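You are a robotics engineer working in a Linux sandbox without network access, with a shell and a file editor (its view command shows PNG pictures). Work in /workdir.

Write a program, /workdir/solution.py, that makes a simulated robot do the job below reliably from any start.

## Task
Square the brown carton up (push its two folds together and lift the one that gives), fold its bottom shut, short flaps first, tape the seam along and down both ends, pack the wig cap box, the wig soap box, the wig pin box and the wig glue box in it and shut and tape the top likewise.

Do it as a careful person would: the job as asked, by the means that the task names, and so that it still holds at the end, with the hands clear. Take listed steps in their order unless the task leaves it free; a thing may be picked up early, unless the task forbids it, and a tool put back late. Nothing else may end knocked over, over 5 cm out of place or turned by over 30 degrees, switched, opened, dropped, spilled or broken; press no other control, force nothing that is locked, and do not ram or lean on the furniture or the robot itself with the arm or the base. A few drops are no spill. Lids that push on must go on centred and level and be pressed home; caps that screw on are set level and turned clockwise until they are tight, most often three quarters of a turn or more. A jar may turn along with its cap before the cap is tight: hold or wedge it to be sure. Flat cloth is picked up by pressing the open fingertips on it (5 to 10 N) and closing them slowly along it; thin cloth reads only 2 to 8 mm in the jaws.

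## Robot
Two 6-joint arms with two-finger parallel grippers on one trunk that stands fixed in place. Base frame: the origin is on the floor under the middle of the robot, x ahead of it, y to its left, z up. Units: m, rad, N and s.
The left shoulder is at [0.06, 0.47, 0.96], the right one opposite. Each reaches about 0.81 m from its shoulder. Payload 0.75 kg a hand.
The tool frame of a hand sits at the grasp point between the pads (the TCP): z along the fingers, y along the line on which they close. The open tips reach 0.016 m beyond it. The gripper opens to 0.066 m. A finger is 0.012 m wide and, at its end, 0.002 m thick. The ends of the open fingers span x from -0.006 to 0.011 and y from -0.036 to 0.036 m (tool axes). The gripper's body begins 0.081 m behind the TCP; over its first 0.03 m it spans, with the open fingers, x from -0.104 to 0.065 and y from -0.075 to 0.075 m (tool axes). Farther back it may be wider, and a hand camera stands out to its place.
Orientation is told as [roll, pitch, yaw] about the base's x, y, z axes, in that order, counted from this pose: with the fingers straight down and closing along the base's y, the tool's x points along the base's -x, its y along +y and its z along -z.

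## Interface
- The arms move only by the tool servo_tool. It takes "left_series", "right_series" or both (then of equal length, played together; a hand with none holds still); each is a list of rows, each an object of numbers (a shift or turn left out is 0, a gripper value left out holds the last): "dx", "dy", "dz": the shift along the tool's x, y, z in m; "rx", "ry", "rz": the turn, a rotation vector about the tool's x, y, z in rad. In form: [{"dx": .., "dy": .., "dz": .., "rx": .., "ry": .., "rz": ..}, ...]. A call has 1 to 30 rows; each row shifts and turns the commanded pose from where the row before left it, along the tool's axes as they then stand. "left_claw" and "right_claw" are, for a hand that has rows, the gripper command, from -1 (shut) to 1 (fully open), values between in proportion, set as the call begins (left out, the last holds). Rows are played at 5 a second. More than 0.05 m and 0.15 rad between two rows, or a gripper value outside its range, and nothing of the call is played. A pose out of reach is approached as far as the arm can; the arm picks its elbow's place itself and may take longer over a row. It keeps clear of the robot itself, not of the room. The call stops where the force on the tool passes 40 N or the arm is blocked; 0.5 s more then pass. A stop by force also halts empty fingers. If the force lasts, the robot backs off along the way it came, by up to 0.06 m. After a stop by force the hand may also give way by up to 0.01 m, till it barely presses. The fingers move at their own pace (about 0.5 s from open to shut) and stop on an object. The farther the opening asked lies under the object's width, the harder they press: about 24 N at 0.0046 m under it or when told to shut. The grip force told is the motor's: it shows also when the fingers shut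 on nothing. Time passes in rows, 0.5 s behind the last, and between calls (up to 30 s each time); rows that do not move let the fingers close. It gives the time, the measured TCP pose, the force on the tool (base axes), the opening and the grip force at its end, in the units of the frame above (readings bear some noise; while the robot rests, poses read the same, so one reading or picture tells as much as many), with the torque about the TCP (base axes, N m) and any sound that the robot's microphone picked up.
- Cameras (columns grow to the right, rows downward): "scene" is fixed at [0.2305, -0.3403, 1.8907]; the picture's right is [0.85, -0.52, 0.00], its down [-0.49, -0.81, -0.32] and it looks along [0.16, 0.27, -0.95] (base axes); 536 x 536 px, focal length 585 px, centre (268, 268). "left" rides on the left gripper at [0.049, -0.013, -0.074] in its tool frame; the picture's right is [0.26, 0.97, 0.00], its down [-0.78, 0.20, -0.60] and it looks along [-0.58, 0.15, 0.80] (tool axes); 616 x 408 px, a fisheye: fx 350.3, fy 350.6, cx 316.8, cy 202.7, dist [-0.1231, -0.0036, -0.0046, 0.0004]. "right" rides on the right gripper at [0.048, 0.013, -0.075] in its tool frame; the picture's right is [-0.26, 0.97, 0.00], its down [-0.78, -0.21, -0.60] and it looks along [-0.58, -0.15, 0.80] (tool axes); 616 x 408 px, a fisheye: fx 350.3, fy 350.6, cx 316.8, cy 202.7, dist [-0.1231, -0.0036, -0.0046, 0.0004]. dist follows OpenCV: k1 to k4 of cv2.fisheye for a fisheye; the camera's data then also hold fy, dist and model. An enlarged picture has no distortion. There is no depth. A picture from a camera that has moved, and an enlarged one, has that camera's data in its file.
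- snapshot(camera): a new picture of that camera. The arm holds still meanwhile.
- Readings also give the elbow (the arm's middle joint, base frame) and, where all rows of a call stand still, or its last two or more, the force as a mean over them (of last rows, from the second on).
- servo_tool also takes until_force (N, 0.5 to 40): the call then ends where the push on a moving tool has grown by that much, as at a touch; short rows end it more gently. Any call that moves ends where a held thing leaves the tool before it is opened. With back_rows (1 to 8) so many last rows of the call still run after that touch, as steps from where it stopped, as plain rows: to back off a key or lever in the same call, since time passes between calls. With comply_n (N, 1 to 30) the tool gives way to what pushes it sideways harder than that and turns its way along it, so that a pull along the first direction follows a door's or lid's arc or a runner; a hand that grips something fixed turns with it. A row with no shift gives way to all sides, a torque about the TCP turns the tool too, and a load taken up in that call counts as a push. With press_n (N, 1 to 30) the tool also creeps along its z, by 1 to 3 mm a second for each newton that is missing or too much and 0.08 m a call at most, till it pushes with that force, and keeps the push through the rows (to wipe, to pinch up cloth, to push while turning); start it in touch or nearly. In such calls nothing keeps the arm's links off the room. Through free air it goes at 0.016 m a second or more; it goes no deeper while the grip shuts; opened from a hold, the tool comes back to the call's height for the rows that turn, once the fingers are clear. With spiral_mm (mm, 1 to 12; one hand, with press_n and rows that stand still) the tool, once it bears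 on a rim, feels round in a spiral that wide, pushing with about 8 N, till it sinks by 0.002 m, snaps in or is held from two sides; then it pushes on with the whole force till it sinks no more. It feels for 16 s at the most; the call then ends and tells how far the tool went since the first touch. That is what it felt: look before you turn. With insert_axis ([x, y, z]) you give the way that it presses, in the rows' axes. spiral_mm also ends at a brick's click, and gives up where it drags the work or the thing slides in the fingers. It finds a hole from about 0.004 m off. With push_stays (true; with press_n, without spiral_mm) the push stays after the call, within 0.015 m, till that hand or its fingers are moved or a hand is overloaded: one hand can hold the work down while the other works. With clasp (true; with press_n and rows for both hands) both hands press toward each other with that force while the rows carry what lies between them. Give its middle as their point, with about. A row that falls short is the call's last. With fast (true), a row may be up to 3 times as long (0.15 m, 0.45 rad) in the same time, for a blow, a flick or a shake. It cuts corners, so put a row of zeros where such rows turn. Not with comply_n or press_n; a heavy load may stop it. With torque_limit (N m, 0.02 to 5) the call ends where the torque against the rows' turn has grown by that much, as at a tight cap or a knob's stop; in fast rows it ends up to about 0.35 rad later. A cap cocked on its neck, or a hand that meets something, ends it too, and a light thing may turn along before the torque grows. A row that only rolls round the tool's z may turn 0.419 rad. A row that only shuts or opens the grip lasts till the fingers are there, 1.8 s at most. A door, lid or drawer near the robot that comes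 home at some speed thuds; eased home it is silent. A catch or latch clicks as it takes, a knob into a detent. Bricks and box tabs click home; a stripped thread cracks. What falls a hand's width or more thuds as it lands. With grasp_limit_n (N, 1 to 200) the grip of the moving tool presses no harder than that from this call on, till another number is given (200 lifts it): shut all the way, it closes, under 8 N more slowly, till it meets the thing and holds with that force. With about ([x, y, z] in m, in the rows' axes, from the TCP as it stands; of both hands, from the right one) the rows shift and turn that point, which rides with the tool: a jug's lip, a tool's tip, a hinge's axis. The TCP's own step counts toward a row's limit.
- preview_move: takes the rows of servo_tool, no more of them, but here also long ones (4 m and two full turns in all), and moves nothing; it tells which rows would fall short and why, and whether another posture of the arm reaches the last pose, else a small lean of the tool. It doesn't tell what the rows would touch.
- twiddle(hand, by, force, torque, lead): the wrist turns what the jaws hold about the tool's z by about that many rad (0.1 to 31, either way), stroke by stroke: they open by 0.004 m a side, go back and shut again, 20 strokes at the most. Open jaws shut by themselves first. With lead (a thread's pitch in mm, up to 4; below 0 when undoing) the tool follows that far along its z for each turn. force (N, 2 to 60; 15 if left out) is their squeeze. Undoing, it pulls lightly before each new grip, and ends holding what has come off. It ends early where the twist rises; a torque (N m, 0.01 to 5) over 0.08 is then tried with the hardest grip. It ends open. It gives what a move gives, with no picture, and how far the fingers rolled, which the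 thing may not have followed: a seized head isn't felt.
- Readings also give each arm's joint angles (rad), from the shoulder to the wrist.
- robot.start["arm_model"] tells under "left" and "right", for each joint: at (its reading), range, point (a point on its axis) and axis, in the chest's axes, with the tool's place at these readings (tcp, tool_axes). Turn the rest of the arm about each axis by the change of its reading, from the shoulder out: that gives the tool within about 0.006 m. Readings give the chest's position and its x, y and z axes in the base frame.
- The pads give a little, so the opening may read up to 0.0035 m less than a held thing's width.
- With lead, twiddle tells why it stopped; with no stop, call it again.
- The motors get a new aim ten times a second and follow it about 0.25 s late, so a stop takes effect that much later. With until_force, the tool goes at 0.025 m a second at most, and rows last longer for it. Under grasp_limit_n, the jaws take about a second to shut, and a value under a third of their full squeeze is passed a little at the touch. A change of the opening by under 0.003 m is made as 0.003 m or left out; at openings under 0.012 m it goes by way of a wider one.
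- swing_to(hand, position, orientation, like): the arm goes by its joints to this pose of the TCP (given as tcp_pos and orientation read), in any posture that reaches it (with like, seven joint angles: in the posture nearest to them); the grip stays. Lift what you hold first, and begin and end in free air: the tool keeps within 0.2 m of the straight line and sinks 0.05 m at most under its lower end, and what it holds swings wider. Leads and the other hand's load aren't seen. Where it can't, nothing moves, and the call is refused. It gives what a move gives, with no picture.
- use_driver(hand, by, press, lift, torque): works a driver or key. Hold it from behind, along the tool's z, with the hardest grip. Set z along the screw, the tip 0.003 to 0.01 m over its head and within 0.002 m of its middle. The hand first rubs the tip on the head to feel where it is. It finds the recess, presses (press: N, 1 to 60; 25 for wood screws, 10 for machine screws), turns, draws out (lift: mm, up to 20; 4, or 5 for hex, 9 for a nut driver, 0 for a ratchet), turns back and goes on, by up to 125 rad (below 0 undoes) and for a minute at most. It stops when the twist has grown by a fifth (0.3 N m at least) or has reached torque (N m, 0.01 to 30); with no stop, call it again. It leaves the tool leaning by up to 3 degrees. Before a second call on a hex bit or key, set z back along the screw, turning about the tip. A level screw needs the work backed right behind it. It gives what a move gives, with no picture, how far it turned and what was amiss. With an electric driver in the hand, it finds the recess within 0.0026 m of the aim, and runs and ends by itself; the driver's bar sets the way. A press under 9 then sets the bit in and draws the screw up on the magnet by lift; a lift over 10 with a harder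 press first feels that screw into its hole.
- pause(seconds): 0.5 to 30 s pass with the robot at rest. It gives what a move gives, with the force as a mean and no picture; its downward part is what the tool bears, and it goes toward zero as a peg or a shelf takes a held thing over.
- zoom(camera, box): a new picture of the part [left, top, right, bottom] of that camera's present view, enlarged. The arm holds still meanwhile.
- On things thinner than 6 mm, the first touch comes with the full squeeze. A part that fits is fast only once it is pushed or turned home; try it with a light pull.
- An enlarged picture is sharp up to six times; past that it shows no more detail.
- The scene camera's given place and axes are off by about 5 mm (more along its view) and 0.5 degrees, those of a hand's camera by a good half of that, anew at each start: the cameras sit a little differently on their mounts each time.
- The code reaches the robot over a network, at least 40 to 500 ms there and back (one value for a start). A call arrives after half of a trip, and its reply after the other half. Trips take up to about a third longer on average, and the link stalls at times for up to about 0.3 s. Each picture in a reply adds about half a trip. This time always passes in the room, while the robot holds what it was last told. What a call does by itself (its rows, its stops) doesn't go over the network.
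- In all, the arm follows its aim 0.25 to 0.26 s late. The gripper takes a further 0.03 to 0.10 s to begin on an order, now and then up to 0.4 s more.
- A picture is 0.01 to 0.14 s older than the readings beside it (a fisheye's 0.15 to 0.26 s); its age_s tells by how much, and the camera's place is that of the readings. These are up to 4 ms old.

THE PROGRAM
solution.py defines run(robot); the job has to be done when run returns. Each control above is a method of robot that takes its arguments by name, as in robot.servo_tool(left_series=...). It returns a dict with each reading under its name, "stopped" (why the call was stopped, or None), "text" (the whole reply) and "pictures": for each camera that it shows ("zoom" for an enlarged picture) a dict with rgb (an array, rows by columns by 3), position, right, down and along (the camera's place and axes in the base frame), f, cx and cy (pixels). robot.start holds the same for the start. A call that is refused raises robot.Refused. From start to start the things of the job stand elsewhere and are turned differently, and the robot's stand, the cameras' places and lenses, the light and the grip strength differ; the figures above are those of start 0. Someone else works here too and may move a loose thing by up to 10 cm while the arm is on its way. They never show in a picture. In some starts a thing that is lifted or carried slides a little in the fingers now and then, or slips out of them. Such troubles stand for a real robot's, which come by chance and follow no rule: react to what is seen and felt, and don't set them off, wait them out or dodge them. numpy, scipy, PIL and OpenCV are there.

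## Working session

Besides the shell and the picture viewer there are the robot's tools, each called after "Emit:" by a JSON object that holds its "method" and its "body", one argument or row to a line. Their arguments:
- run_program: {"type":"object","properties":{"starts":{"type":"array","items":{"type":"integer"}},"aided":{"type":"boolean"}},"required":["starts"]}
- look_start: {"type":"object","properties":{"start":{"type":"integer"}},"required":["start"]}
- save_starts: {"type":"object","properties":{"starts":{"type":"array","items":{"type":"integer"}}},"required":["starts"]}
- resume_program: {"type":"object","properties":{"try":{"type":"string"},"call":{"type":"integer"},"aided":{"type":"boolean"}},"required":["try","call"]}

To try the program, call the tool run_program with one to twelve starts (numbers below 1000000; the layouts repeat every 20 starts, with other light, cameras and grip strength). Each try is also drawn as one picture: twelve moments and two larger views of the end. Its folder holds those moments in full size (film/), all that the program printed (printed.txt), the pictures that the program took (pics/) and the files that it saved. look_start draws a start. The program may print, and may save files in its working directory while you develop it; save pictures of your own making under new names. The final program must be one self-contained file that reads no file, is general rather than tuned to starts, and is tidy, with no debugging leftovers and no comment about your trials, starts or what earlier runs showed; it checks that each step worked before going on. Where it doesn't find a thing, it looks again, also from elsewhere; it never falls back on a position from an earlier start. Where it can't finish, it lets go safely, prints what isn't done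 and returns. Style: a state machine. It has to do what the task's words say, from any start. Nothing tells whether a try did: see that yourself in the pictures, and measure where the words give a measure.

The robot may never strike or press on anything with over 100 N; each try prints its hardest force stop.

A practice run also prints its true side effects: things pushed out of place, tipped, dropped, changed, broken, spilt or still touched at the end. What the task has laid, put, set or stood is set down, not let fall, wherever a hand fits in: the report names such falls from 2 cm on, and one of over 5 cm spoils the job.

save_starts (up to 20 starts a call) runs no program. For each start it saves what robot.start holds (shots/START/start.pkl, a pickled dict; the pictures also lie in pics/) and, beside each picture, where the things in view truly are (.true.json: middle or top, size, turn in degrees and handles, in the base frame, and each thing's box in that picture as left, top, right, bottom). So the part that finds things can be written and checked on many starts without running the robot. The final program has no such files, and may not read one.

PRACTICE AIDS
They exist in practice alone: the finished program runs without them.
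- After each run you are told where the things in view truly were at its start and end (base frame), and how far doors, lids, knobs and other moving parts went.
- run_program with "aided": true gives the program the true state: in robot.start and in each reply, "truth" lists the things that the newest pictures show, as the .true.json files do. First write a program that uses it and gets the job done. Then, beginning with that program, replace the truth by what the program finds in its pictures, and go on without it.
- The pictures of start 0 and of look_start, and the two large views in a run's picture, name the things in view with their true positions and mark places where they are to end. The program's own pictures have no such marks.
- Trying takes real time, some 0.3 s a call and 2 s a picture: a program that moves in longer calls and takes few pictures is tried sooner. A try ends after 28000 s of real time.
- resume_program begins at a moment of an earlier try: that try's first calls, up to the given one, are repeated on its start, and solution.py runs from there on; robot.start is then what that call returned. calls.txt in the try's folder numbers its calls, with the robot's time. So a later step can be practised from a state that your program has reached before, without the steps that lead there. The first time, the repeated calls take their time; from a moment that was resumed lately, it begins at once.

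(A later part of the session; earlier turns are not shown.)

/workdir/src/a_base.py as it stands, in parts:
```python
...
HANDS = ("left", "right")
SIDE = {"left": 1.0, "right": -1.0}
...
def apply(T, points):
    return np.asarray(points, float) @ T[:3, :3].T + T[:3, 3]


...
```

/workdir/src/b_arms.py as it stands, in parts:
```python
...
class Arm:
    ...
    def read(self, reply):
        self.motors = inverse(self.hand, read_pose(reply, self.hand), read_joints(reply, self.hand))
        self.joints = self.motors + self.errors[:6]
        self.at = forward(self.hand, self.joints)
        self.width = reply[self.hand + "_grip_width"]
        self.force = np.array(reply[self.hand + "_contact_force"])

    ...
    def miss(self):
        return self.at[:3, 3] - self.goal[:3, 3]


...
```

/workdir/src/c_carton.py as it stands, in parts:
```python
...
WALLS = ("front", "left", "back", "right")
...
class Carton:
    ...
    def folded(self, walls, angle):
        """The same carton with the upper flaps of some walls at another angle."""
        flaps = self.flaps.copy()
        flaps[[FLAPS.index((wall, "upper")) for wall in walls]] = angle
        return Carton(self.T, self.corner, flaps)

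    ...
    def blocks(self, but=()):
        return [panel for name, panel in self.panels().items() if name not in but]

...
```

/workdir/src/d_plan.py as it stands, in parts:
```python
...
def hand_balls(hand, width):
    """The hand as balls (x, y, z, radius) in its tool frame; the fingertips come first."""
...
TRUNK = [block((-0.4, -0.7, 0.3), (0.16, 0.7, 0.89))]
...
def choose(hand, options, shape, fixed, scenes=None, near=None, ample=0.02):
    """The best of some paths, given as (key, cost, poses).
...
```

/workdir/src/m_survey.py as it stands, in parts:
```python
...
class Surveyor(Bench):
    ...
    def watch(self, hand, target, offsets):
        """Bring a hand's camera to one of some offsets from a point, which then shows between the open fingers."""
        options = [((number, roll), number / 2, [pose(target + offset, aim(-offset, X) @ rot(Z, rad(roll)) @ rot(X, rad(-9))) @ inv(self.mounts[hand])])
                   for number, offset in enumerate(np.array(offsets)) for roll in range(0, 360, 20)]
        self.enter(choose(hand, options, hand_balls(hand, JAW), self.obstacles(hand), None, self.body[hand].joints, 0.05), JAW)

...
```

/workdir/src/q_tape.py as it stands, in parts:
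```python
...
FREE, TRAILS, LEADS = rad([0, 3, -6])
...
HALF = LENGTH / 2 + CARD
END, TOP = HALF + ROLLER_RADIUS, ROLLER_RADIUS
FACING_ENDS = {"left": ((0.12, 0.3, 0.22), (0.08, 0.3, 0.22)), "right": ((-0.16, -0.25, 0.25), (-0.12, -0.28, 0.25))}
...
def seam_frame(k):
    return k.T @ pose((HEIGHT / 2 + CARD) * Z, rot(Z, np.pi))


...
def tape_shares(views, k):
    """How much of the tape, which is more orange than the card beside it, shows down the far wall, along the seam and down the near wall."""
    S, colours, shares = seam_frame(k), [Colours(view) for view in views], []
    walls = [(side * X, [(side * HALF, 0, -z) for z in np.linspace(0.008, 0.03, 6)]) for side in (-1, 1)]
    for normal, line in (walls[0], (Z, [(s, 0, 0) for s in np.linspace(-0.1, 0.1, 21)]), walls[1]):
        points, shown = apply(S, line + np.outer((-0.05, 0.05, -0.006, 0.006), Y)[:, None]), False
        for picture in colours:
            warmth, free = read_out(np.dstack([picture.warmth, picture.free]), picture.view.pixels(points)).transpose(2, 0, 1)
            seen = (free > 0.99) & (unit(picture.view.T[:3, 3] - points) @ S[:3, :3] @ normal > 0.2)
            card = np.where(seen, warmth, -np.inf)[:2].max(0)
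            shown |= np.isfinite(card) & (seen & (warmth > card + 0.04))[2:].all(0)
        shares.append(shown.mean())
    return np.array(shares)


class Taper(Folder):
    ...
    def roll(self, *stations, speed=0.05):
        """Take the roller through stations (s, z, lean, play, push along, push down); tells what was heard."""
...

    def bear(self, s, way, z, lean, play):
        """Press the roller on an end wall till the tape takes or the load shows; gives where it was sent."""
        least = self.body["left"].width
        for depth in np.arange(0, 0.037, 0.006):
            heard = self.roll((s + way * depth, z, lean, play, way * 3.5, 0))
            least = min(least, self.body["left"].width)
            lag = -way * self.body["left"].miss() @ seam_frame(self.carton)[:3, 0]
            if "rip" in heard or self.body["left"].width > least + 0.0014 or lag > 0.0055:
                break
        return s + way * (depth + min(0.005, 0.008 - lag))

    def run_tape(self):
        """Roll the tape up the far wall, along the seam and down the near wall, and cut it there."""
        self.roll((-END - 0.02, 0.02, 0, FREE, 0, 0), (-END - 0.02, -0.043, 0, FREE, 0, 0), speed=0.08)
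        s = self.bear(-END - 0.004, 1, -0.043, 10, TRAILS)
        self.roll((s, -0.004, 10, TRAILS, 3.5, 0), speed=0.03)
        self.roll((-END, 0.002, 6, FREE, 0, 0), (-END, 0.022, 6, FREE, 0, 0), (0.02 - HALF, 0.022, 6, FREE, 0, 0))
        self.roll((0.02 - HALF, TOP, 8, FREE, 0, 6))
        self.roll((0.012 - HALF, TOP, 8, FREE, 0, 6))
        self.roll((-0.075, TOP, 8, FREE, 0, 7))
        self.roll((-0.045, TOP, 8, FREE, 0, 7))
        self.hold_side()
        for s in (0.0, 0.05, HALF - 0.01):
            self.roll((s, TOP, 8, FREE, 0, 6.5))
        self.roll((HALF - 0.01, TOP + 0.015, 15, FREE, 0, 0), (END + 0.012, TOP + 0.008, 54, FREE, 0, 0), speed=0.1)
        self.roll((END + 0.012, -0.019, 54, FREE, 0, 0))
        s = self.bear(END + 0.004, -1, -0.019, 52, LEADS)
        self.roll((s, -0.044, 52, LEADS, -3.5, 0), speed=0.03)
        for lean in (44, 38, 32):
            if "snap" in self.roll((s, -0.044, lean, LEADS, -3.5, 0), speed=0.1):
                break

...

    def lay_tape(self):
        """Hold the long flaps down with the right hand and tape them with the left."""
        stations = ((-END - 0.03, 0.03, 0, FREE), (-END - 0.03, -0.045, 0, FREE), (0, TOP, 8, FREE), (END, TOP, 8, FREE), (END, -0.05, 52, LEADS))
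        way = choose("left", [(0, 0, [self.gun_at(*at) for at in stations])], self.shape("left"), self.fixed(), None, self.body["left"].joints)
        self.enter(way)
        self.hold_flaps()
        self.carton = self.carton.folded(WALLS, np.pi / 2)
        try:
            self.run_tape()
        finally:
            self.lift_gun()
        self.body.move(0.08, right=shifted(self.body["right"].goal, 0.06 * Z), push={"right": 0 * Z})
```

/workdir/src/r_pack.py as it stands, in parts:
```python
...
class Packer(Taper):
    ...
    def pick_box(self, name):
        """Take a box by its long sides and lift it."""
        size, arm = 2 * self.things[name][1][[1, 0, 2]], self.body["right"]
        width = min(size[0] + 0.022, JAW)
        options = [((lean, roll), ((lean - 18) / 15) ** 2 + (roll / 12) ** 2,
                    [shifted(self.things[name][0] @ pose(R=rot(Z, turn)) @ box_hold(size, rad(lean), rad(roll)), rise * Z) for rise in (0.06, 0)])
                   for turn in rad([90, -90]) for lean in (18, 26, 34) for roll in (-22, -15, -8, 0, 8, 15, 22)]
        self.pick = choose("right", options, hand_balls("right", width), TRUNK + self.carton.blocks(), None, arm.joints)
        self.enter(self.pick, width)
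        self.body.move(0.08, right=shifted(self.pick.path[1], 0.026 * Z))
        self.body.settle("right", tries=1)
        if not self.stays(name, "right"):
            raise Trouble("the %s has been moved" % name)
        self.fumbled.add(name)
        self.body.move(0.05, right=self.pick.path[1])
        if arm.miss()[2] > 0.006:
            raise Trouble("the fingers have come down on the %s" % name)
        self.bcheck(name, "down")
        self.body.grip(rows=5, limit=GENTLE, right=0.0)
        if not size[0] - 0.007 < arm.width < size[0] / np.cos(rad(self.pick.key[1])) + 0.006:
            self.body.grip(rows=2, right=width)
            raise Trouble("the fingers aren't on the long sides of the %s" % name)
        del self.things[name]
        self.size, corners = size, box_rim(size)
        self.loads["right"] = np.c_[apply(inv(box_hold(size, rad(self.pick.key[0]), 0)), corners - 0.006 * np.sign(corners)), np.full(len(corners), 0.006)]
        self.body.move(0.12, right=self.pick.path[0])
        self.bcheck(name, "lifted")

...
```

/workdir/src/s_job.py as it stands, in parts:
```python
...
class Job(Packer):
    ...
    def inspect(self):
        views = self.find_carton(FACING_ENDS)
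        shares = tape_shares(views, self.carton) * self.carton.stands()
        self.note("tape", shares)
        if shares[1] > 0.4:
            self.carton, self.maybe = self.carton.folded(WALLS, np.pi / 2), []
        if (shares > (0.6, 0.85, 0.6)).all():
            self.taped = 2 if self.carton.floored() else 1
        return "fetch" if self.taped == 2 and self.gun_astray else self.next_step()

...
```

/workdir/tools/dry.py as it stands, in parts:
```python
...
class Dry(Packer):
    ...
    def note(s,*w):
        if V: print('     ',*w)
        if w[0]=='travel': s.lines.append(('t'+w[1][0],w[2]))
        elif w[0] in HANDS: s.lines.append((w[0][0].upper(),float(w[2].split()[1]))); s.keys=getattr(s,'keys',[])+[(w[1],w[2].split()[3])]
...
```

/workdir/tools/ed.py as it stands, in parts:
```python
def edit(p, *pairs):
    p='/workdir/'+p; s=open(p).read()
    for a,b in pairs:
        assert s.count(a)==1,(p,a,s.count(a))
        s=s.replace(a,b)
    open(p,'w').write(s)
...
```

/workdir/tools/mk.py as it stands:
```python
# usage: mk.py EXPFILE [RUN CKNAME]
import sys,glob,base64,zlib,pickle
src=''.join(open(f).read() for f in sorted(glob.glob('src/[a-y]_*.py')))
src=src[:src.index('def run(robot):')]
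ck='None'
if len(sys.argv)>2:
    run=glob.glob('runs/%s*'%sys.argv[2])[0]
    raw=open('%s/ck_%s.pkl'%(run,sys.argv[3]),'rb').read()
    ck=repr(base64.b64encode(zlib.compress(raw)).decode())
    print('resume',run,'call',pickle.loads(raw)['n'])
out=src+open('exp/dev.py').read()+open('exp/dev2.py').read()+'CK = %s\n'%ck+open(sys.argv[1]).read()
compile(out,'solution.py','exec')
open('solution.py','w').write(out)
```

```bash
cd /workdir && cat src/d_plan.py src/m_hands.py
```

```text
# ---------------------------------------------------------------- keeping clear

def hand_balls(hand, width):
    """The hand as balls (x, y, z, radius) in its tool frame; the fingertips come first."""
    balls = []
    for back in (3, 11, 20, 30, 42, 55, 68, 80):
        radius, half = min(2.5 + 0.1 * back, 9), min(5.3 + 0.27 * back, 27)
        across = 500 * width + min(1 + 0.44 * back, 27) - radius
        balls += [(x * (half - radius), s * across, back, radius) for s in (-1, 1) for x in (-1, 1)]
    balls += [(x, y, 102, 13) for x in (-8, 8) for y in np.linspace(-63, 63, 8)]
    balls += [(52, -13 * SIDE[hand], 95, 16), (34, -13 * SIDE[hand], 108, 12), (-42, 0, 140, 15), (-26, -15, 113, 12), (-26, 15, 113, 12)]
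    balls += [(x, y, back, 16) for x in (-70, -90) for y in (-10, 10) for back in (133, 146)]
    balls += [(0, 0, back, 32) for back in (132, 160, 188, 216)]
    return np.array(balls) * [0.001, 0.001, -0.001, 0.001] + [0, 0, TIP, 0]


FINGERTIPS = 16


def arm_balls(hand, q, T, shape):
    """Centres and radii of hand and forearm for a row of postures."""
    lean = q[:, 1] + q[:, 2]
    fore = np.stack([np.cos(q[:, 0]) * np.sin(lean), np.sin(q[:, 0]) * np.sin(lean), np.cos(lean)], -1)
    wrist = T[:, :3, 3] - HAND * T[:, :3, 2]
    links = wrist[:, None] - fore[:, None] * np.linspace(0.04, FOREARM, 6)[:, None]
    centres = np.einsum("nij,bj->nbi", T[:, :3, :3], shape[:, :3]) + T[:, None, :3, 3]
    return np.concatenate([centres, links], 1), np.r_[shape[:, 3], np.full(6, 0.035)]


def distances(points, blocks):
    """How far each point lies from the nearest of some blocks, given as (frame, half sizes)."""
    if not blocks:
        return np.full(points.shape[:-1], np.inf)
    frames, halves = np.array([b[0] for b in blocks]), np.array([b[1] for b in blocks])
    axes = frames[:, :3, :3].transpose(1, 0, 2).reshape(3, -1)
    origins = np.einsum("mi,mij->mj", frames[:, :3, 3], frames[:, :3, :3])
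    beyond = np.abs((points @ axes).reshape(*points.shape[:-1], -1, 3) - origins) - halves
    return (np.linalg.norm(np.maximum(beyond, 0), axis=-1) + np.minimum(beyond.max(-1), 0)).min(-1)


def block(low, high):
    low, high = np.array(low, float), np.array(high, float)
    return pose((low + high) / 2), (high - low) / 2


TRUNK = [block((-0.4, -0.7, 0.3), (0.16, 0.7, 0.89))]
TABLE_TOP = block((-1, -2, 0), (2, 2, TABLE))


def postures(hand, T):
    """Joint angles for a row of poses: with the wrist bent one way, and bent the other."""
    w = T[:, :3, 3] - HAND * T[:, :3, 2] - shoulder(hand)
    upper, bend = np.hypot(UPPER, ELBOW_SET), np.arctan2(ELBOW_SET, UPPER)
    cosine = ((w * w).sum(1) - upper ** 2 - FOREARM ** 2) / (2 * upper * FOREARM)
    elbow = np.arccos(np.clip(cosine, -1, 1))
    lean = np.arctan2(np.hypot(w[:, 0], w[:, 1]), w[:, 2])
    lean -= np.arctan2(FOREARM * np.sin(elbow), upper + FOREARM * np.cos(elbow))
    arm = [np.arctan2(w[:, 1], w[:, 0]), lean - bend, elbow + bend - np.maximum(cosine - 1, 0)]
    fore = Rotation.from_euler("ZY", np.column_stack([arm[0], lean + elbow])).as_matrix()
    M = fore.transpose(0, 2, 1) @ T[:, :3, :3]
    return [np.column_stack(arm + [np.arctan2(s * M[:, 1, 2], s * M[:, 0, 2]), s * np.arccos(np.clip(M[:, 2, 2], -1, 1)),
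                                   np.arctan2(s * M[:, 2, 1], -s * M[:, 2, 0])]) for s in (1, -1)]


def strain(q):
    """A cost for a row of postures; from 100 on they can't be gone through."""
    ends = np.minimum(q - Q_LOW, Q_HIGH - q).min()
    elbow, wrist = q[:, 2].min() - STRETCHED, np.abs(q[:, 4]).min()
    jump = np.abs(np.diff(q, axis=0)).max() if len(q) > 1 else 0
    lack = max(0.08 - ends, 0.04 - elbow, 0.15 - wrist, jump - 1.2)
    return (100 + 100 * lack if lack > 0 else 0) + sum(
        weight * max(0, 1 - value / ample) ** 2 for weight, value, ample in ((4, ends, 0.5), (6, elbow, 0.6), (5, wrist, 0.6)))


def dense(path, step=0.02, turn=0.15):
    """A path with poses filled in, and for each of them the number of the nearest given pose."""
    poses, numbers = [path[0]], [0]
    for i, (A, B) in enumerate(zip(path, path[1:])):
        far, angle = gap(A, B)
        count = int(max(far / step, angle / turn)) + 1
        poses += [blend(A, B, (k + 1) / count) for k in range(count)]
        numbers += [i + round((k + 1) / count) for k in range(count)]
    return np.array(poses), np.array(numbers)


def arm_blocks(hand, q, width):
    """An arm as blocks, for the other one to keep clear of."""
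    T = forward(hand, q)
    parts = [((0, 0, 17), (11, 500 * width + 10, 18)), ((0, 0, 62), (26, 500 * width + 26, 27)), ((0, 0, 102), (21, 76, 13)),
             ((45, -13 * SIDE[hand], 100), (22, 16, 20)), ((-68, 0, 139), (38, 26, 22)), ((0, 0, 180), (32, 32, 68))]
    blocks = [(T @ pose(np.array(at) * [0.001, 0.001, -0.001] + TIP * Z), np.array(half) / 1000) for at, half in parts]
    fore = rot(Z, q[0]) @ rot(Y, q[1] + q[2])
    return blocks + [(pose(T[:3, 3] - HAND * T[:3, 2] - fore[:, 2] * FOREARM / 2, fore), np.array([0.035, 0.035, 0.18]))]


def gaps(hand, q, T, shape, blocks, skip=0):
    """The least gap between the arm and the blocks in each of some postures."""
    centres, radii = arm_balls(hand, q, T, shape)
    return (distances(centres[:, skip:], blocks) - radii[skip:]).min(1)


def tight(room_left, ample):
    return 8 * max(0, 1 - room_left / ample) ** 2


class Way:
    """A path for one hand, with the joint angles that go with it and its cost."""

    def __init__(self, hand, key, path, q, cost):
        self.hand, self.key, self.path, self.q, self.cost = hand, key, path, q, cost
        self.gap = self.graze = np.inf


def choose(hand, options, shape, fixed, scenes=None, near=None, ample=0.02):
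    """The best of some paths, given as (key, cost, poses).

    scenes gives, for a key, two lists of blocks for each pose: those to keep clear of, and those that the fingertips work on.
    """
    ways = []
    for key, cost, path in options:
        for q in postures(hand, np.array(path)):
            away = 0 if near is None else 0.2 * np.abs(q[0] - near)[3:].sum()
            ways.append(Way(hand, key, path, q, cost + strain(q) + away))
    ways.sort(key=lambda way: way.cost)
    best = None
    for way in ways:
        if best is not None and way.cost >= best.cost:
            break
        T, bare = np.array(way.path), way.cost
        way.gap = min(gaps(hand, way.q, T, shape, fixed).min(), gaps(hand, way.q, T, shape, [TABLE_TOP], 2 * FINGERTIPS).min())
        way.cost = bare + tight(way.gap, ample)
        for i, (avoided, touched) in list(enumerate(scenes(way.key) if scenes else []))[::-1]:
            if best is not None and way.cost >= best.cost:
                break
            way.gap = min(way.gap, gaps(hand, way.q[i:i + 1], T[i:i + 1], shape, avoided)[0])
            way.graze = min(way.graze, gaps(hand, way.q[i:i + 1], T[i:i + 1], shape, touched, FINGERTIPS)[0])
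            way.cost = bare + tight(way.gap, ample) + tight(way.graze + 0.004, 0.012) / 2
        if best is None or way.cost < best.cost:
            best = way
    return best


def detours(hand, start, goal, shape, blocks):
    """Ways from one posture to another: straight away, a swing by the joints, and straight in; the best first."""
    def straight(q, rise, inward, back=0.0):
        T = forward(hand, q)
        if rise + inward + back == 0:
            return 0, q
        poses = dense([T, shifted(T, rise * Z + inward * unit((shoulder(hand) - T[:3, 3]) * [1, 1, 0]) - back * T[:3, 2])])[0]
        Q = follow(hand, q, poses[1:])
        clear = gaps(hand, Q, poses, shape, blocks)
        stuck = min(room(p) for p in Q[1:]) < 0.02 or np.abs(np.diff(Q, axis=0)).max() > 0.4
        return 0.6 + 4 * (rise + inward + back) + 100 * stuck + 3 * tight(clear[1:].min() + 0.002 - min(clear[0], 0), min(max(clear[0], 0.004), 0.02)), Q[-1]

    def swung(*through):
        cost = 0
        for a, b in zip(through, through[1:]):
            Q = np.linspace(a, b, int(np.abs(b - a).max() / 0.08) + 2)
            T = np.array([forward(hand, q) for q in Q])
            chord = np.linspace(T[0, :3, 3], T[-1, :3, 3], len(T))
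            strays = np.linalg.norm(T[:, :3, 3] - chord, axis=1).max() > 0.18 or T[:, 2, 3].min() < chord[:, 2].min() - 0.04
            cost += 0.5 + 50 * strays + 3 * tight(gaps(hand, Q, T, shape, blocks).min(), 0.045)
        return cost

    steps = ((0, 0), (0.04, 0), (0.08, 0.03), (0.14, 0.08), (0.2, 0.12), (0.03, 0.08), (0.08, 0.16), (0.3, 0.15), (0, 0, 0.08), (0, 0.07, 0.07))
    outs, ins = ([straight(q, *step) for step in steps] for q in (start, goal))
    found = []
    for cost, a, b in sorted(((c + d, a, b) for c, a in outs for d, b in ins), key=lambda way: way[0]):
        if found and cost + 0.5 > min(way[0] for way in found) + 0.5:
            break
        found.append((cost + swung(a, b), [a, b]))
        if found[-1][0] > cost + 2:
            middle = np.r_[0.6 * (a[0] + b[0]) / 2, -0.5, 1.7, (a[3:] + b[3:]) / 2]
            found.append((cost + swung(a, middle, b), [a, middle, b]))
    return sorted(found, key=lambda way: way[0])




# ---------------------------------------------------------------- the work place

TRAYS = ("order tray", "gun tray")
GUN_PARTS = (((37, 9, 0), 0, (54, 23, 29)), ((37, 9, 0), 45, (54, 23, 29)), ((37, 9, 0), 90, (54, 23, 29)), ((37, 9, 0), 135, (54, 23, 29)),
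             ((-80, -17.5, 0), 0, (74, 11, 17)), ((115, -40, 0), 0, (39, 23, 29)))
NO_LOAD = np.zeros((0, 4))


def parts(name, T, half):
    if name != GUN:
        return [(T, half)]
    return [(T @ pose(np.array(at) / 1000, rot(Z, rad(turn))), np.array(size) / 1000) for at, turn, size in GUN_PARTS]


def tip_pose(tip, R, edge=0.0):
    """The tool pose that puts the middle of the fingertips, or an edge of them, at a point."""
    return pose(tip - R @ [edge, 0, TIP], R)


def other(hand):
    return HANDS[hand == "left"]


class Bench:
    """The robot with what it knows of the things round it; maybe lists other ways in which the carton may now be."""

    def __init__(self, robot):
        self.robot, self.body = robot, Body(robot)
        self.things, self.carton, self.maybe, self.fumbled = {}, None, [], set()
        self.loads, self.alarms = {hand: NO_LOAD for hand in HANDS}, Counter()

    def shape(self, hand, width=None):
        return np.r_[hand_balls(hand, self.body[hand].width if width is None else width), self.loads[hand]]

    def fixed(self, but=()):
        """The trunk and the known things, as blocks."""
        return TRUNK + [part for name, thing in self.things.items() if name not in but for part in parts(name, *thing)]

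    def arm(self, hand):
        """An arm with what it holds, as blocks."""
        arm = self.body[hand]
        return arm_blocks(hand, arm.joints, arm.width) + [(arm.at @ pose(ball[:3]), np.full(3, 0.85 * ball[3])) for ball in self.loads[hand]]

    def holds(self, hand):
        return len(self.loads[hand]) > 0

    def obstacles(self, hand):
        return self.fixed() + self.arm(other(hand)) + (self.carton.blocks() if self.carton else [])

    def free_place(self, place, heading):
        """The place nearest to a wanted one, to its left or right, where the standing carton keeps off the trays and off a hand at the gun."""
        rim = np.array([(x * (LENGTH / 2 + CARD), y * (WIDTH / 2 + CARD), 0) for x in np.linspace(-1, 1, 21) for y in np.linspace(-1, 1, 15)])
        taken = [self.things[name] for name in TRAYS] + [(self.gun_home @ pose(PINCHED), np.array([0.03, 0.082, 0.05]))]
        for aside in sorted(np.arange(-0.1, 0.16, 0.004), key=abs):
            free = place + aside * np.array([-0.25, 1])
            if distances(rim @ rot(Z, heading).T + [*free, TABLE + 0.005], taken).min() > 0.012:
                return free
        raise Trouble("there is no room for the carton between the trays")

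    def sweep(self, hand, q):
        """Turn a hand's joints evenly to a posture: by a swing or, where the robot finds none, in rows."""
        try:
            self.body.swing(hand, q)
        except self.robot.Refused:
            self.note("refused")
            self.body.move(0.2, **{hand: [forward(hand, between) for between in np.linspace(self.body[hand].q, q, 13)[1:]]})

    def travel(self, hand, q, width=None):
        """Bring a hand to a posture, round all that is known to be in the way."""
        arm = self.body[hand]
        shape = self.shape(hand, max(arm.width, width or 0))
        claws = {} if width is None else {hand: width}
        if np.abs(q - arm.q).max() < 0.06:
            return self.body.move(0.15, claws, **{hand: forward(hand, q)})
        for cost, through in detours(hand, arm.q, q, shape, self.obstacles(hand) + [TABLE_TOP])[:3]:
            self.note("travel", hand, round(cost, 1), len(through))
            if cost > 30:
                break
            try:
                if through[0] is not arm.q:
                    self.body.move(0.2, **{hand: forward(hand, through[0])})
                for posture in through[1:]:
                    self.sweep(hand, posture)
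            except Cramped:
                continue
            if through[-1] is not q or claws:
                self.body.move(0.15, claws, **{hand: forward(hand, q)})
            return
        raise Cramped("the %s hand finds no free way" % hand)

    def enter(self, way, width=None):
        """Bring a hand to the beginning of a way."""
        self.note(way.hand, way.key, "cost %.1f gap %.0f graze %.0f" % (way.cost, way.gap * 1000, way.graze * 1000), way.q[0].round(2), way.q[-1].round(2))
        if way.cost > 40:
            raise Cramped("the %s hand can't get at its work" % way.hand)
        self.travel(way.hand, way.q[0], width)

    def draw_back(self, hand):
        """Draw a hand out of what it is at: back along its fingers, or as nearly so as the arm can."""
        arm = self.body[hand]
        back = -arm.goal[:3, 2]
        for way in (0.05 * back + 0.02 * Z, 0.06 * Z, 0.04 * unit(shoulder(hand) - arm.goal[:3, 3]) + 0.03 * Z):
            poses = dense([arm.goal, shifted(arm.goal, way)])[0]
            joints = follow(hand, arm.q, poses[1:])
            if min(room(q) for q in joints[1:]) > 0.02 and gaps(hand, joints, poses, self.shape(hand), TRUNK).min() > 0.01:
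                return self.body.move(0.08, **{hand: poses[-1]})
```

```bash
cd /workdir && grep -h -B4 -A3 "meet the robot" runs/101_start36/log.txt | cut -c1-200; grep -h "out of reach" runs/10[0-4]_start*/log.txt | cut -c1-220 | sed 's/call [0-9]*//' | head; grep -h -A3 "FOUND wig cap box 2[0-5]" runs/10[14]_start*/log.txt | grep "right (" | grep -v "right ([0-2], [0-9]*)" | cut -c1-60 | head -20
```

```text
    travel right 1.4 2
  [344 t774] 1 L m -1,0,4 w52 R m 1,0,0 w0 | true 396,112,855 az37 ez -8,-6,0 co92 fl 90,90,90,90
  [345 t779] slice(2, -2, None) L m -2,1,1 w52 R m -2,0,-3 w0 | true 399,111,809 az-142 ez 0,0,-10 co92 fl 90,90,90,90
  [346 t780] -2 L m -2,1,1 w52 R m 0,0,0 w0 | true 399,110,794 az-142 ez 0,0,-10 co92 fl 90,90,90,90
  .. call 347 servo_tool ["left hand out of reach, approached as far as the arm can: row 2 (row 2: the arm would meet the robot's body; short by 0.008 m and 0.0 rad)"]
  [347 t781] -1 L m 4,-6,1 w52 R m 0,0,-1 w0 | true 398,111,792 az-142 ez 0,0,-10 co92 fl 90,90,90,90
STATE look [347 t781]
    left (0, 180) cost 0.7 gap 132 graze inf [-0.19 -0.78  2.59  2.31 -0.57  0.31] [-0.19 -0.78  2.59  2.31 -0.57  0.31]
  ..  servo_tool ["left hand out of reach, approached as far as the arm can: row 2 (row 2: the arm would meet the robot's body; short by 0.008 m and 0.0 rad)"]
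  ..  servo_tool ["right hand out of reach, approached as far as the arm can: row 1 (row 1: the arm would meet the robot's body; short by 0.004 m and 0.0 rad)"]
  ..  servo_tool ["right hand out of reach, approached as far as the arm can: row 1 (row 1: the arm would meet the robot's body; short by 0.004 m and 0.0 rad)"]
    right (18, -8) cost 1.0 gap 31 graze inf [ 0.58  0.04  2
    right (14, 8) cost 2.1 gap 8 graze inf [ 0.87  0.59  1.0
    right (18, -8) cost 1.0 gap 31 graze inf [ 0.6   0.05  2
    right (14, 8) cost 2.0 gap 8 graze inf [ 0.88  0.6   1.0
    right (18, -15) cost 2.0 gap 26 graze inf [ 0.57  0.07  
    right (14, 8) cost 2.0 gap 8 graze inf [ 0.87  0.6   1.0
    right (34, -22) cost 5.1 gap 19 graze inf [ 0.82  0.31  
    right (14, 8) cost 10.5 gap 8 graze inf [ 0.96  0.82  0.
    right (34, -8) cost 3.2 gap 14 graze inf [ 0.74  0.13  2
    right (34, -15) cost 3.2 gap 24 graze inf [ 0.68  0.17  
    right (14, 8) cost 4.9 gap 8 graze inf [ 0.87  0.6   1.0
    right (18, -8) cost 1.5 gap 20 graze inf [ 0.78  0.08  2
    right (14, 8) cost 2.0 gap 8 graze inf [ 0.88  0.6   1.0
    right (18, 8) cost 2.0 gap 15 graze inf [ 0.94  0.28  2.
    right (14, 8) cost 2.5 gap 8 graze inf [ 0.87  0.59  1.0
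```

```bash
cd /workdir && python3 - <<'E'
exec(open('/workdir/tools/ed.py').read())
edit('src/q_tape.py',
("np.linspace(0.008, 0.03, 6)","np.linspace(0.008, 0.036, 8)"),
('''    def bear(self, s, way, z, lean, play):
        """Press the roller on an end wall till the tape takes or the load shows; gives where it was sent."""
        least = self.body["left"].width
        for depth in np.arange(0, 0.037, 0.006):
            heard = self.roll((s + way * depth, z, lean, play, way * 3.5, 0))
            least = min(least, self.body["left"].width)
            lag = -way * self.body["left"].miss() @ seam_frame(self.carton)[:3, 0]
            if "rip" in heard or self.body["left"].width > least + 0.0014 or lag > 0.0055:
                break
        return s + way * (depth + min(0.005, 0.008 - lag))
''','''    def tape_wall(self, way, start, end, lean, play):
        """Press the roller on an end wall and roll it from one height to another; gives where along the seam it was sent.

        Tape that takes is heard to rip off the roll; a silent stroke is made again, with more pressure.
        """
        arm, ahead = self.body["left"], seam_frame(self.carton)[:3, 0]

        def press(z, speed=0.05):
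            return "rip" in self.roll((s, z, lean, play, way * 3.5, 0), speed=speed), -way * arm.miss() @ ahead

        least, taken = arm.width, False
        for s in way * (np.arange(0, 0.037, 0.006) - END - 0.004):
            rips, lag = press(start)
            least, taken = min(least, arm.width), taken or rips
            if (taken and lag > -0.0005) or arm.width > least + 0.0014 or lag > 0.0055:
                break
        for again in range(3):
            s += way * min(0.005, 0.008 - lag)
            if again:
                self.roll(*[(s - way * 0.017, z, lean, play, 0, 0) for z in (end, start)])
                press(start)
            rips, lag = press(end, 0.03)
            if rips:
                break
        return s
'''),
('''        s = self.bear(-END - 0.004, 1, -0.043, 10, TRAILS)
        self.roll((s, -0.004, 10, TRAILS, 3.5, 0), speed=0.03)
''','''        self.tape_wall(1, -0.043, -0.004, 10, TRAILS)
'''),
('''        s = self.bear(END + 0.004, -1, -0.019, 52, LEADS)
        self.roll((s, -0.044, 52, LEADS, -3.5, 0), speed=0.03)
''','''        s = self.tape_wall(-1, -0.019, -0.044, 52, LEADS)
'''),
('''    def lay_tape(self):''','''    def view_ends(self):
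        """Look straight at each end wall, so that no finger is in the way."""
        k, views = self.carton, []
        for hand in HANDS:
            wall = apply(seam_frame(k), (-SIDE[hand] * HALF, 0, -0.025))
            with suppress(Cramped):
                self.watch(hand, wall, k.T[:3, 3] + FACING_ENDS[hand] - wall)
                views += self.views(hand)
        return views

    def lay_tape(self):'''))
edit('src/s_job.py',
('''        self.note("tape", shares)
        if shares[1] > 0.4:
            self.carton, self.maybe = self.carton.folded(WALLS, np.pi / 2), []
        if (shares > (0.6, 0.85, 0.6)).all():
''','''        ends = 0.8 if self.visits["tape", self.taped] < 2 else 0.55
        self.note("tape", shares)
        if shares[1] > 0.4:
            self.carton, self.maybe = self.carton.folded(WALLS, np.pi / 2), []
            if shares.min() < ends:
                shares = tape_shares(views + self.view_ends(), self.carton)
                self.note("tape again", shares)
        if (shares > (ends, 0.85, ends)).all():
'''))
edit('src/r_pack.py',
('''        self.pick = choose("right", options, hand_balls("right", width), TRUNK + self.carton.blocks(), None, arm.joints)''',
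'''        trunk = [(T, half + 0.008) for T, half in TRUNK]
        self.pick = choose("right", options, hand_balls("right", width), trunk + self.carton.blocks(), None, arm.joints)'''))
E
grep -n "SIDE *=" src/a_base.py; grep -n "def apply" -A3 src/a_base.py; python3 tools/mk.py exp/x1.py && python3 tools/dry.py 3 8 | tail -5
```

```text
11:SIDE = {"left": 1.0, "right": -1.0}
44:def apply(T, points):
45-    return np.asarray(points, float) @ T[:3, :3].T + T[:3, 3]
46-
47-
layout 8 [0.45  0.215]
  tape [0.39  0.105] pack [0.39 0.  ] drag [-0.045 -0.003]
  park            9s cpu 0.3 l:trunk 3 
  spread_flaps   17s cpu 0.5 arms -0 
  total 833 s, cpu 20
```

Emit:
{"method": "run_program", "body": {
  "starts": [51,71,86,83,90,93,64,65,72,58,60,97],
  "aided": true
}}

```text
start 51: the program ran to its end; ended at 1028 s after 592 calls; force stops 0; side effects: none; picture: runs/105_start51/film.png
truly, at the start (base frame, m): wig cap box middle [0.383, -0.179, 0.761], turned -101.0 degrees; brown carton inside top [0.455, 0.215, 0.818], turned -90.0 degrees; wig soap box middle [0.468, -0.192, 0.76], turned -99.0 degrees; wig pin box middle [0.549, -0.204, 0.758], turned -98.0 degrees; wig glue box middle [0.62, -0.215, 0.759], turned -96.0 degrees; brown carton front bottom flap middle [0.411, 0.215, 0.742], turned to 0.0 degrees (shut 90.0, open 0.0); brown carton left bottom flap middle [0.415, 0.25, 0.748], turned to 0.0 degrees (shut 90.0, open 0.0); brown carton back bottom flap middle [0.411, 0.065, 0.751], turned to 0.0 degrees (shut 90.0, open 0.0); brown carton left wall middle [0.5, 0.25, 0.748], turned to 2.0 degrees (shut 90.0, open 0.0); brown carton right bottom flap middle [0.415, 0.03, 0.744], turned to -0.0 degrees (shut 90.0, open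 0.0); brown carton back wall middle [0.5, 0.065, 0.751], turned to 178.0 degrees (shut 90.0, open 0.0); brown carton right wall middle [0.5, 0.03, 0.744], turned to 2.0 degrees (shut 90.0, open 0.0); brown carton left top flap middle [0.585, 0.25, 0.748], turned to 0.0 degrees (shut 90.0, open 0.0); brown carton front top flap middle [0.589, 0.215, 0.742], turned to 0.0 degrees (shut 90.0, open 0.0); brown carton back top flap middle [0.589, 0.065, 0.751], turned to 0.0 degrees (shut 90.0, open 0.0); brown carton right top flap middle [0.585, 0.03, 0.744], turned to -0.0 degrees (shut 90.0, open 0.0)
truly, at the end (base frame, m): brown carton middle [0.348, 0.168, 0.792], turned 30.0 degrees; brown carton left top flap middle [0.325, 0.068, 0.839], turned to 90.1 degrees (shut 90.0, open 0.0); brown carton right top flap middle [0.454, 0.14, 0.839], turned to 90.0 degrees (shut 90.0, open 0.0); brown carton right wall middle [0.486, 0.16, 0.792], turned to 87.4 degrees (shut 90.0, open 0.0); brown carton left wall middle [0.293, 0.047, 0.792], turned to 87.4 degrees (shut 90.0, open 0.0); red tape gun middle [0.5, 0.482, 0.773], turned 9.0 degrees; brown carton front top flap middle [0.367, 0.135, 0.843], turned to 90.3 degrees (shut 90.0, open 0.0); packing tray middle [0.516, 0.477, 0.745], turned -83.0 degrees; brown carton back top flap middle [0.412, 0.072, 0.843], turned to 90.3 degrees (shut 90.0, open 0.0); brown carton back wall middle [0.431, 0.039, 0.792], turned to 92.6 degrees (shut 90.0, open 0.0); order tray middle [0.501, -0.197, 0.745], turned -99.0 degrees; carton leaflet middle [0.835, 0.134, 0.873], turned -83.0 degrees
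truly, parts that move: brown carton front bottom flap turns from 90 (shut) to 0 (open) degrees: 0 at the start, -1.3 to 90.3 on the way, 90 at the end; brown carton left bottom flap turns from 90 (shut) to 0 (open) degrees: 0 at the start, 0 to 146.7 on the way, 89.7 at the end; brown carton back bottom flap turns from 90 (shut) to 0 (open) degrees: 0 at the start, -11.8 to 90.3 on the way, 90 at the end; brown carton left wall turns from 90 (shut) to 0 (open) degrees: 2 at the start, 2 to 135 on the way, 87.4 at the end; brown carton right bottom flap turns from 90 (shut) to 0 (open) degrees: -0 at the start, -0.1 to 148.6 on the way, 89.7 at the end; brown carton back wall turns from 90 (shut) to 0 (open) degrees: 178 at the start, 45 to 178 on the way, 92.6 at the end; brown carton right wall turns from 90 (shut) to 0 (open) degrees: 2 at the start, 2 to 135 on the way, 87.4 at the end; brown carton left top flap turns from 90 (shut) to 0 (open) degrees: 0 at the start, -0.7 to 146.1 on the way, 90.1 at the end
END done 2 0

start 71: the program ran to its end; ended at 1079 s after 610 calls; force stops 0; side effects: none; picture: runs/105_start71/film.png
truly, at the start (base frame, m): wig cap box middle [0.383, -0.179, 0.761], turned -101.0 degrees; brown carton inside top [0.455, 0.215, 0.818], turned -90.0 degrees; wig soap box middle [0.468, -0.192, 0.76], turned -99.0 degrees; wig pin box middle [0.549, -0.204, 0.758], turned -98.0 degrees; wig glue box middle [0.62, -0.215, 0.759], turned -96.0 degrees; brown carton left bottom flap middle [0.415, 0.25, 0.748], turned to 0.0 degrees (shut 90.0, open 0.0); brown carton front bottom flap middle [0.411, 0.215, 0.742], turned to 0.0 degrees (shut 90.0, open 0.0); brown carton left wall middle [0.5, 0.25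, 0.748], turned to 2.0 degrees (shut 90.0, open 0.0); brown carton back bottom flap middle [0.411, 0.065, 0.751], turned to 0.0 degrees (shut 90.0, open 0.0); brown carton left top flap middle [0.585, 0.25, 0.748], turned to 0.0 degrees (shut 90.0, open 0.0); brown carton front top flap middle [0.589, 0.215, 0.742], turned to 0.0 degrees (shut 90.0, open 0.0); brown carton back wall middle [0.5, 0.065, 0.751], turned to 178.0 degrees (shut 90.0, open 0.0); brown carton right bottom flap middle [0.415, 0.03, 0.744], turned to -0.0 degrees (shut 90.0, open 0.0); brown carton right wall middle [0.5, 0.03, 0.744], turned to 2.0 degrees (shut 90.0, open 0.0); brown carton back top flap middle [0.589, 0.065, 0.751], turned to 0.0 degrees (shut 90.0, open 0.0); red tape gun middle [0.511, 0.477, 0.773], turned 7.0 degrees
truly, at the end (base frame, m): brown carton middle [0.347, 0.166, 0.792], turned 30.0 degrees; brown carton left top flap middle [0.323, 0.065, 0.839], turned to 90.0 degrees (shut 90.0, open 0.0); brown carton right top flap middle [0.452, 0.136, 0.839], turned to 90.0 degrees (shut 90.0, open 0.0); brown carton right wall middle [0.485, 0.156, 0.792], turned to 87.6 degrees (shut 90.0, open 0.0); brown carton left wall middle [0.291, 0.045, 0.792], turned to 87.6 degrees (shut 90.0, open 0.0); red tape gun middle [0.509, 0.474, 0.773], turned 9.0 degrees; brown carton front top flap middle [0.366, 0.133, 0.843], turned to 90.3 degrees (shut 90.0, open 0.0); brown carton back top flap middle [0.41, 0.069, 0.843], turned to 90.3 degrees (shut 90.0, open 0.0); packing tray middle [0.516, 0.477, 0.745], turned -83.0 degrees; brown carton back wall middle [0.429, 0.036, 0.792], turned to 92.4 degrees (shut 90.0, open 0.0); order tray middle [0.501, -0.197, 0.745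], turned -99.0 degrees; carton leaflet middle [0.835, 0.134, 0.873], turned -83.0 degrees
truly, parts that move: brown carton left bottom flap turns from 90 (shut) to 0 (open) degrees: 0 at the start, 0 to 146.6 on the way, 89.7 at the end; brown carton front bottom flap turns from 90 (shut) to 0 (open) degrees: 0 at the start, -0.8 to 90.3 on the way, 90 at the end; brown carton left wall turns from 90 (shut) to 0 (open) degrees: 2 at the start, 2 to 135 on the way, 87.6 at the end; brown carton back bottom flap turns from 90 (shut) to 0 (open) degrees: 0 at the start, -12.1 to 90.3 on the way, 90 at the end; brown carton left top flap turns from 90 (shut) to 0 (open) degrees: 0 at the start, 0 to 146.2 on the way, 90 at the end; brown carton front top flap turns from 90 (shut) to 0 (open) degrees: 0 at the start, -65.7 to 90.3 on the way, 90.3 at the end; brown carton back wall turns from 90 (shut) to 0 (open) degrees: 178 at the start, 45 to 178 on the way, 92.4 at the end; brown carton right bottom flap turns from 90 (shut) to 0 (open) degrees: -0 at the start, -0.1 to 149.2 on the way, 89.7 at the end
END done 2 0

start 86: the program ran to its end; ended at 1301 s after 697 calls; force stops 0; side effects: none; picture: runs/105_start86/film.png
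truly, at the start (base frame, m): brown carton middle [0.35, 0.265, 0.742], turned -90.0 degrees; wig cap box middle [0.219, -0.114, 0.761], turned -91.0 degrees; brown carton inside top [0.305, 0.265, 0.818], turned -90.0 degrees; wig soap box middle [0.305, -0.112, 0.76], turned -89.0 degrees; wig pin box middle [0.387, -0.109, 0.758], turned -87.0 degrees; wig glue box middle [0.459, -0.107, 0.759], turned -86.0 degrees; red tape gun middle [0.362, 0.507, 0.773], turned -2.0 degrees; order tray middle [0.339, -0.111, 0.745], turned -88.0 degrees; brown carton back bottom flap middle [0.261, 0.115, 0.751], turned to 0.0 degrees (shut 90.0, open 0.0); brown carton left wall middle [0.35, 0.3, 0.748], turned to 2.0 degrees (shut 90.0, open 0.0); brown carton back wall middle [0.35, 0.115, 0.751], turned to 178.0 degrees (shut 90.0, open 0.0); brown carton left top flap middle [0.435, 0.3, 0.748], turned to 0.0 degrees (shut 90.0, open 0.0); packing tray middle [0.367, 0.507, 0.745], turned -92.0 degrees; brown carton left bottom flap middle [0.265, 0.3, 0.748], turned to 0.0 degrees (shut 90.0, open 0.0); brown carton front top flap middle [0.439, 0.265, 0.742], turned to 0.0 degrees (shut 90.0, open 0.0); brown carton back top flap middle [0.439, 0.115, 0.751], turned to 0.0 degrees (shut 90.0, open 0.0)
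truly, at the end (base frame, m): brown carton middle [0.346, 0.177, 0.792], turned 29.0 degrees; brown carton left top flap middle [0.321, 0.075, 0.839], turned to 90.0 degrees (shut 90.0, open 0.0); brown carton right top flap middle [0.45, 0.146, 0.839], turned to 90.0 degrees (shut 90.0, open 0.0); brown carton left wall middle [0.288, 0.056, 0.792], turned to 88.7 degrees (shut 90.0, open 0.0); brown carton right wall middle [0.483, 0.166, 0.792], turned to 88.7 degrees (shut 90.0, open 0.0); order tray middle [0.339, -0.112, 0.745], turned -89.0 degrees; carton leaflet middle [0.674, 0.241, 0.873], turned -93.0 degrees; brown carton front top flap middle [0.365, 0.144, 0.843], turned to 90.3 degrees (shut 90.0, open 0.0); brown carton back top flap middle [0.406, 0.078, 0.843], turned to 90.3 degrees (shut 90.0, open 0.0); brown carton back wall middle [0.425, 0.045, 0.792], turned to 91.3 degrees (shut 90.0, open 0.0); red tape gun middle [0.344, 0.513, 0.773], turned 1.0 degrees; packing tray middle [0.367, 0.507, 0.745], turned -92.0 degrees
truly, parts that move: brown carton back bottom flap turns from 90 (shut) to 0 (open) degrees: 0 at the start, -18.4 to 90.5 on the way, 90 at the end; brown carton left wall turns from 90 (shut) to 0 (open) degrees: 2 at the start, 2 to 135 on the way, 88.7 at the end; brown carton back wall turns from 90 (shut) to 0 (open) degrees: 178 at the start, 45 to 178 on the way, 91.3 at the end; brown carton left top flap turns from 90 (shut) to 0 (open) degrees: 0 at the start, 0 to 146.2 on the way, 90 at the end; brown carton left bottom flap turns from 90 (shut) to 0 (open) degrees: 0 at the start, 0 to 152.3 on the way, 89.7 at the end; brown carton front top flap turns from 90 (shut) to 0 (open) degrees: 0 at the start, -73.1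 to 90.4 on the way, 90.3 at the end; brown carton back top flap turns from 90 (shut) to 0 (open) degrees: 0 at the start, -71.6 to 90.3 on the way, 90.3 at the end; brown carton front bottom flap turns from 90 (shut) to 0 (open) degrees: 0 at the start, 0 to 90.5 on the way, 90 at the end
END done 2 0

start 83: the program ran to its end; ended at 1162 s after 656 calls; force stops 0; side effects: none; picture: runs/105_start83/film.png
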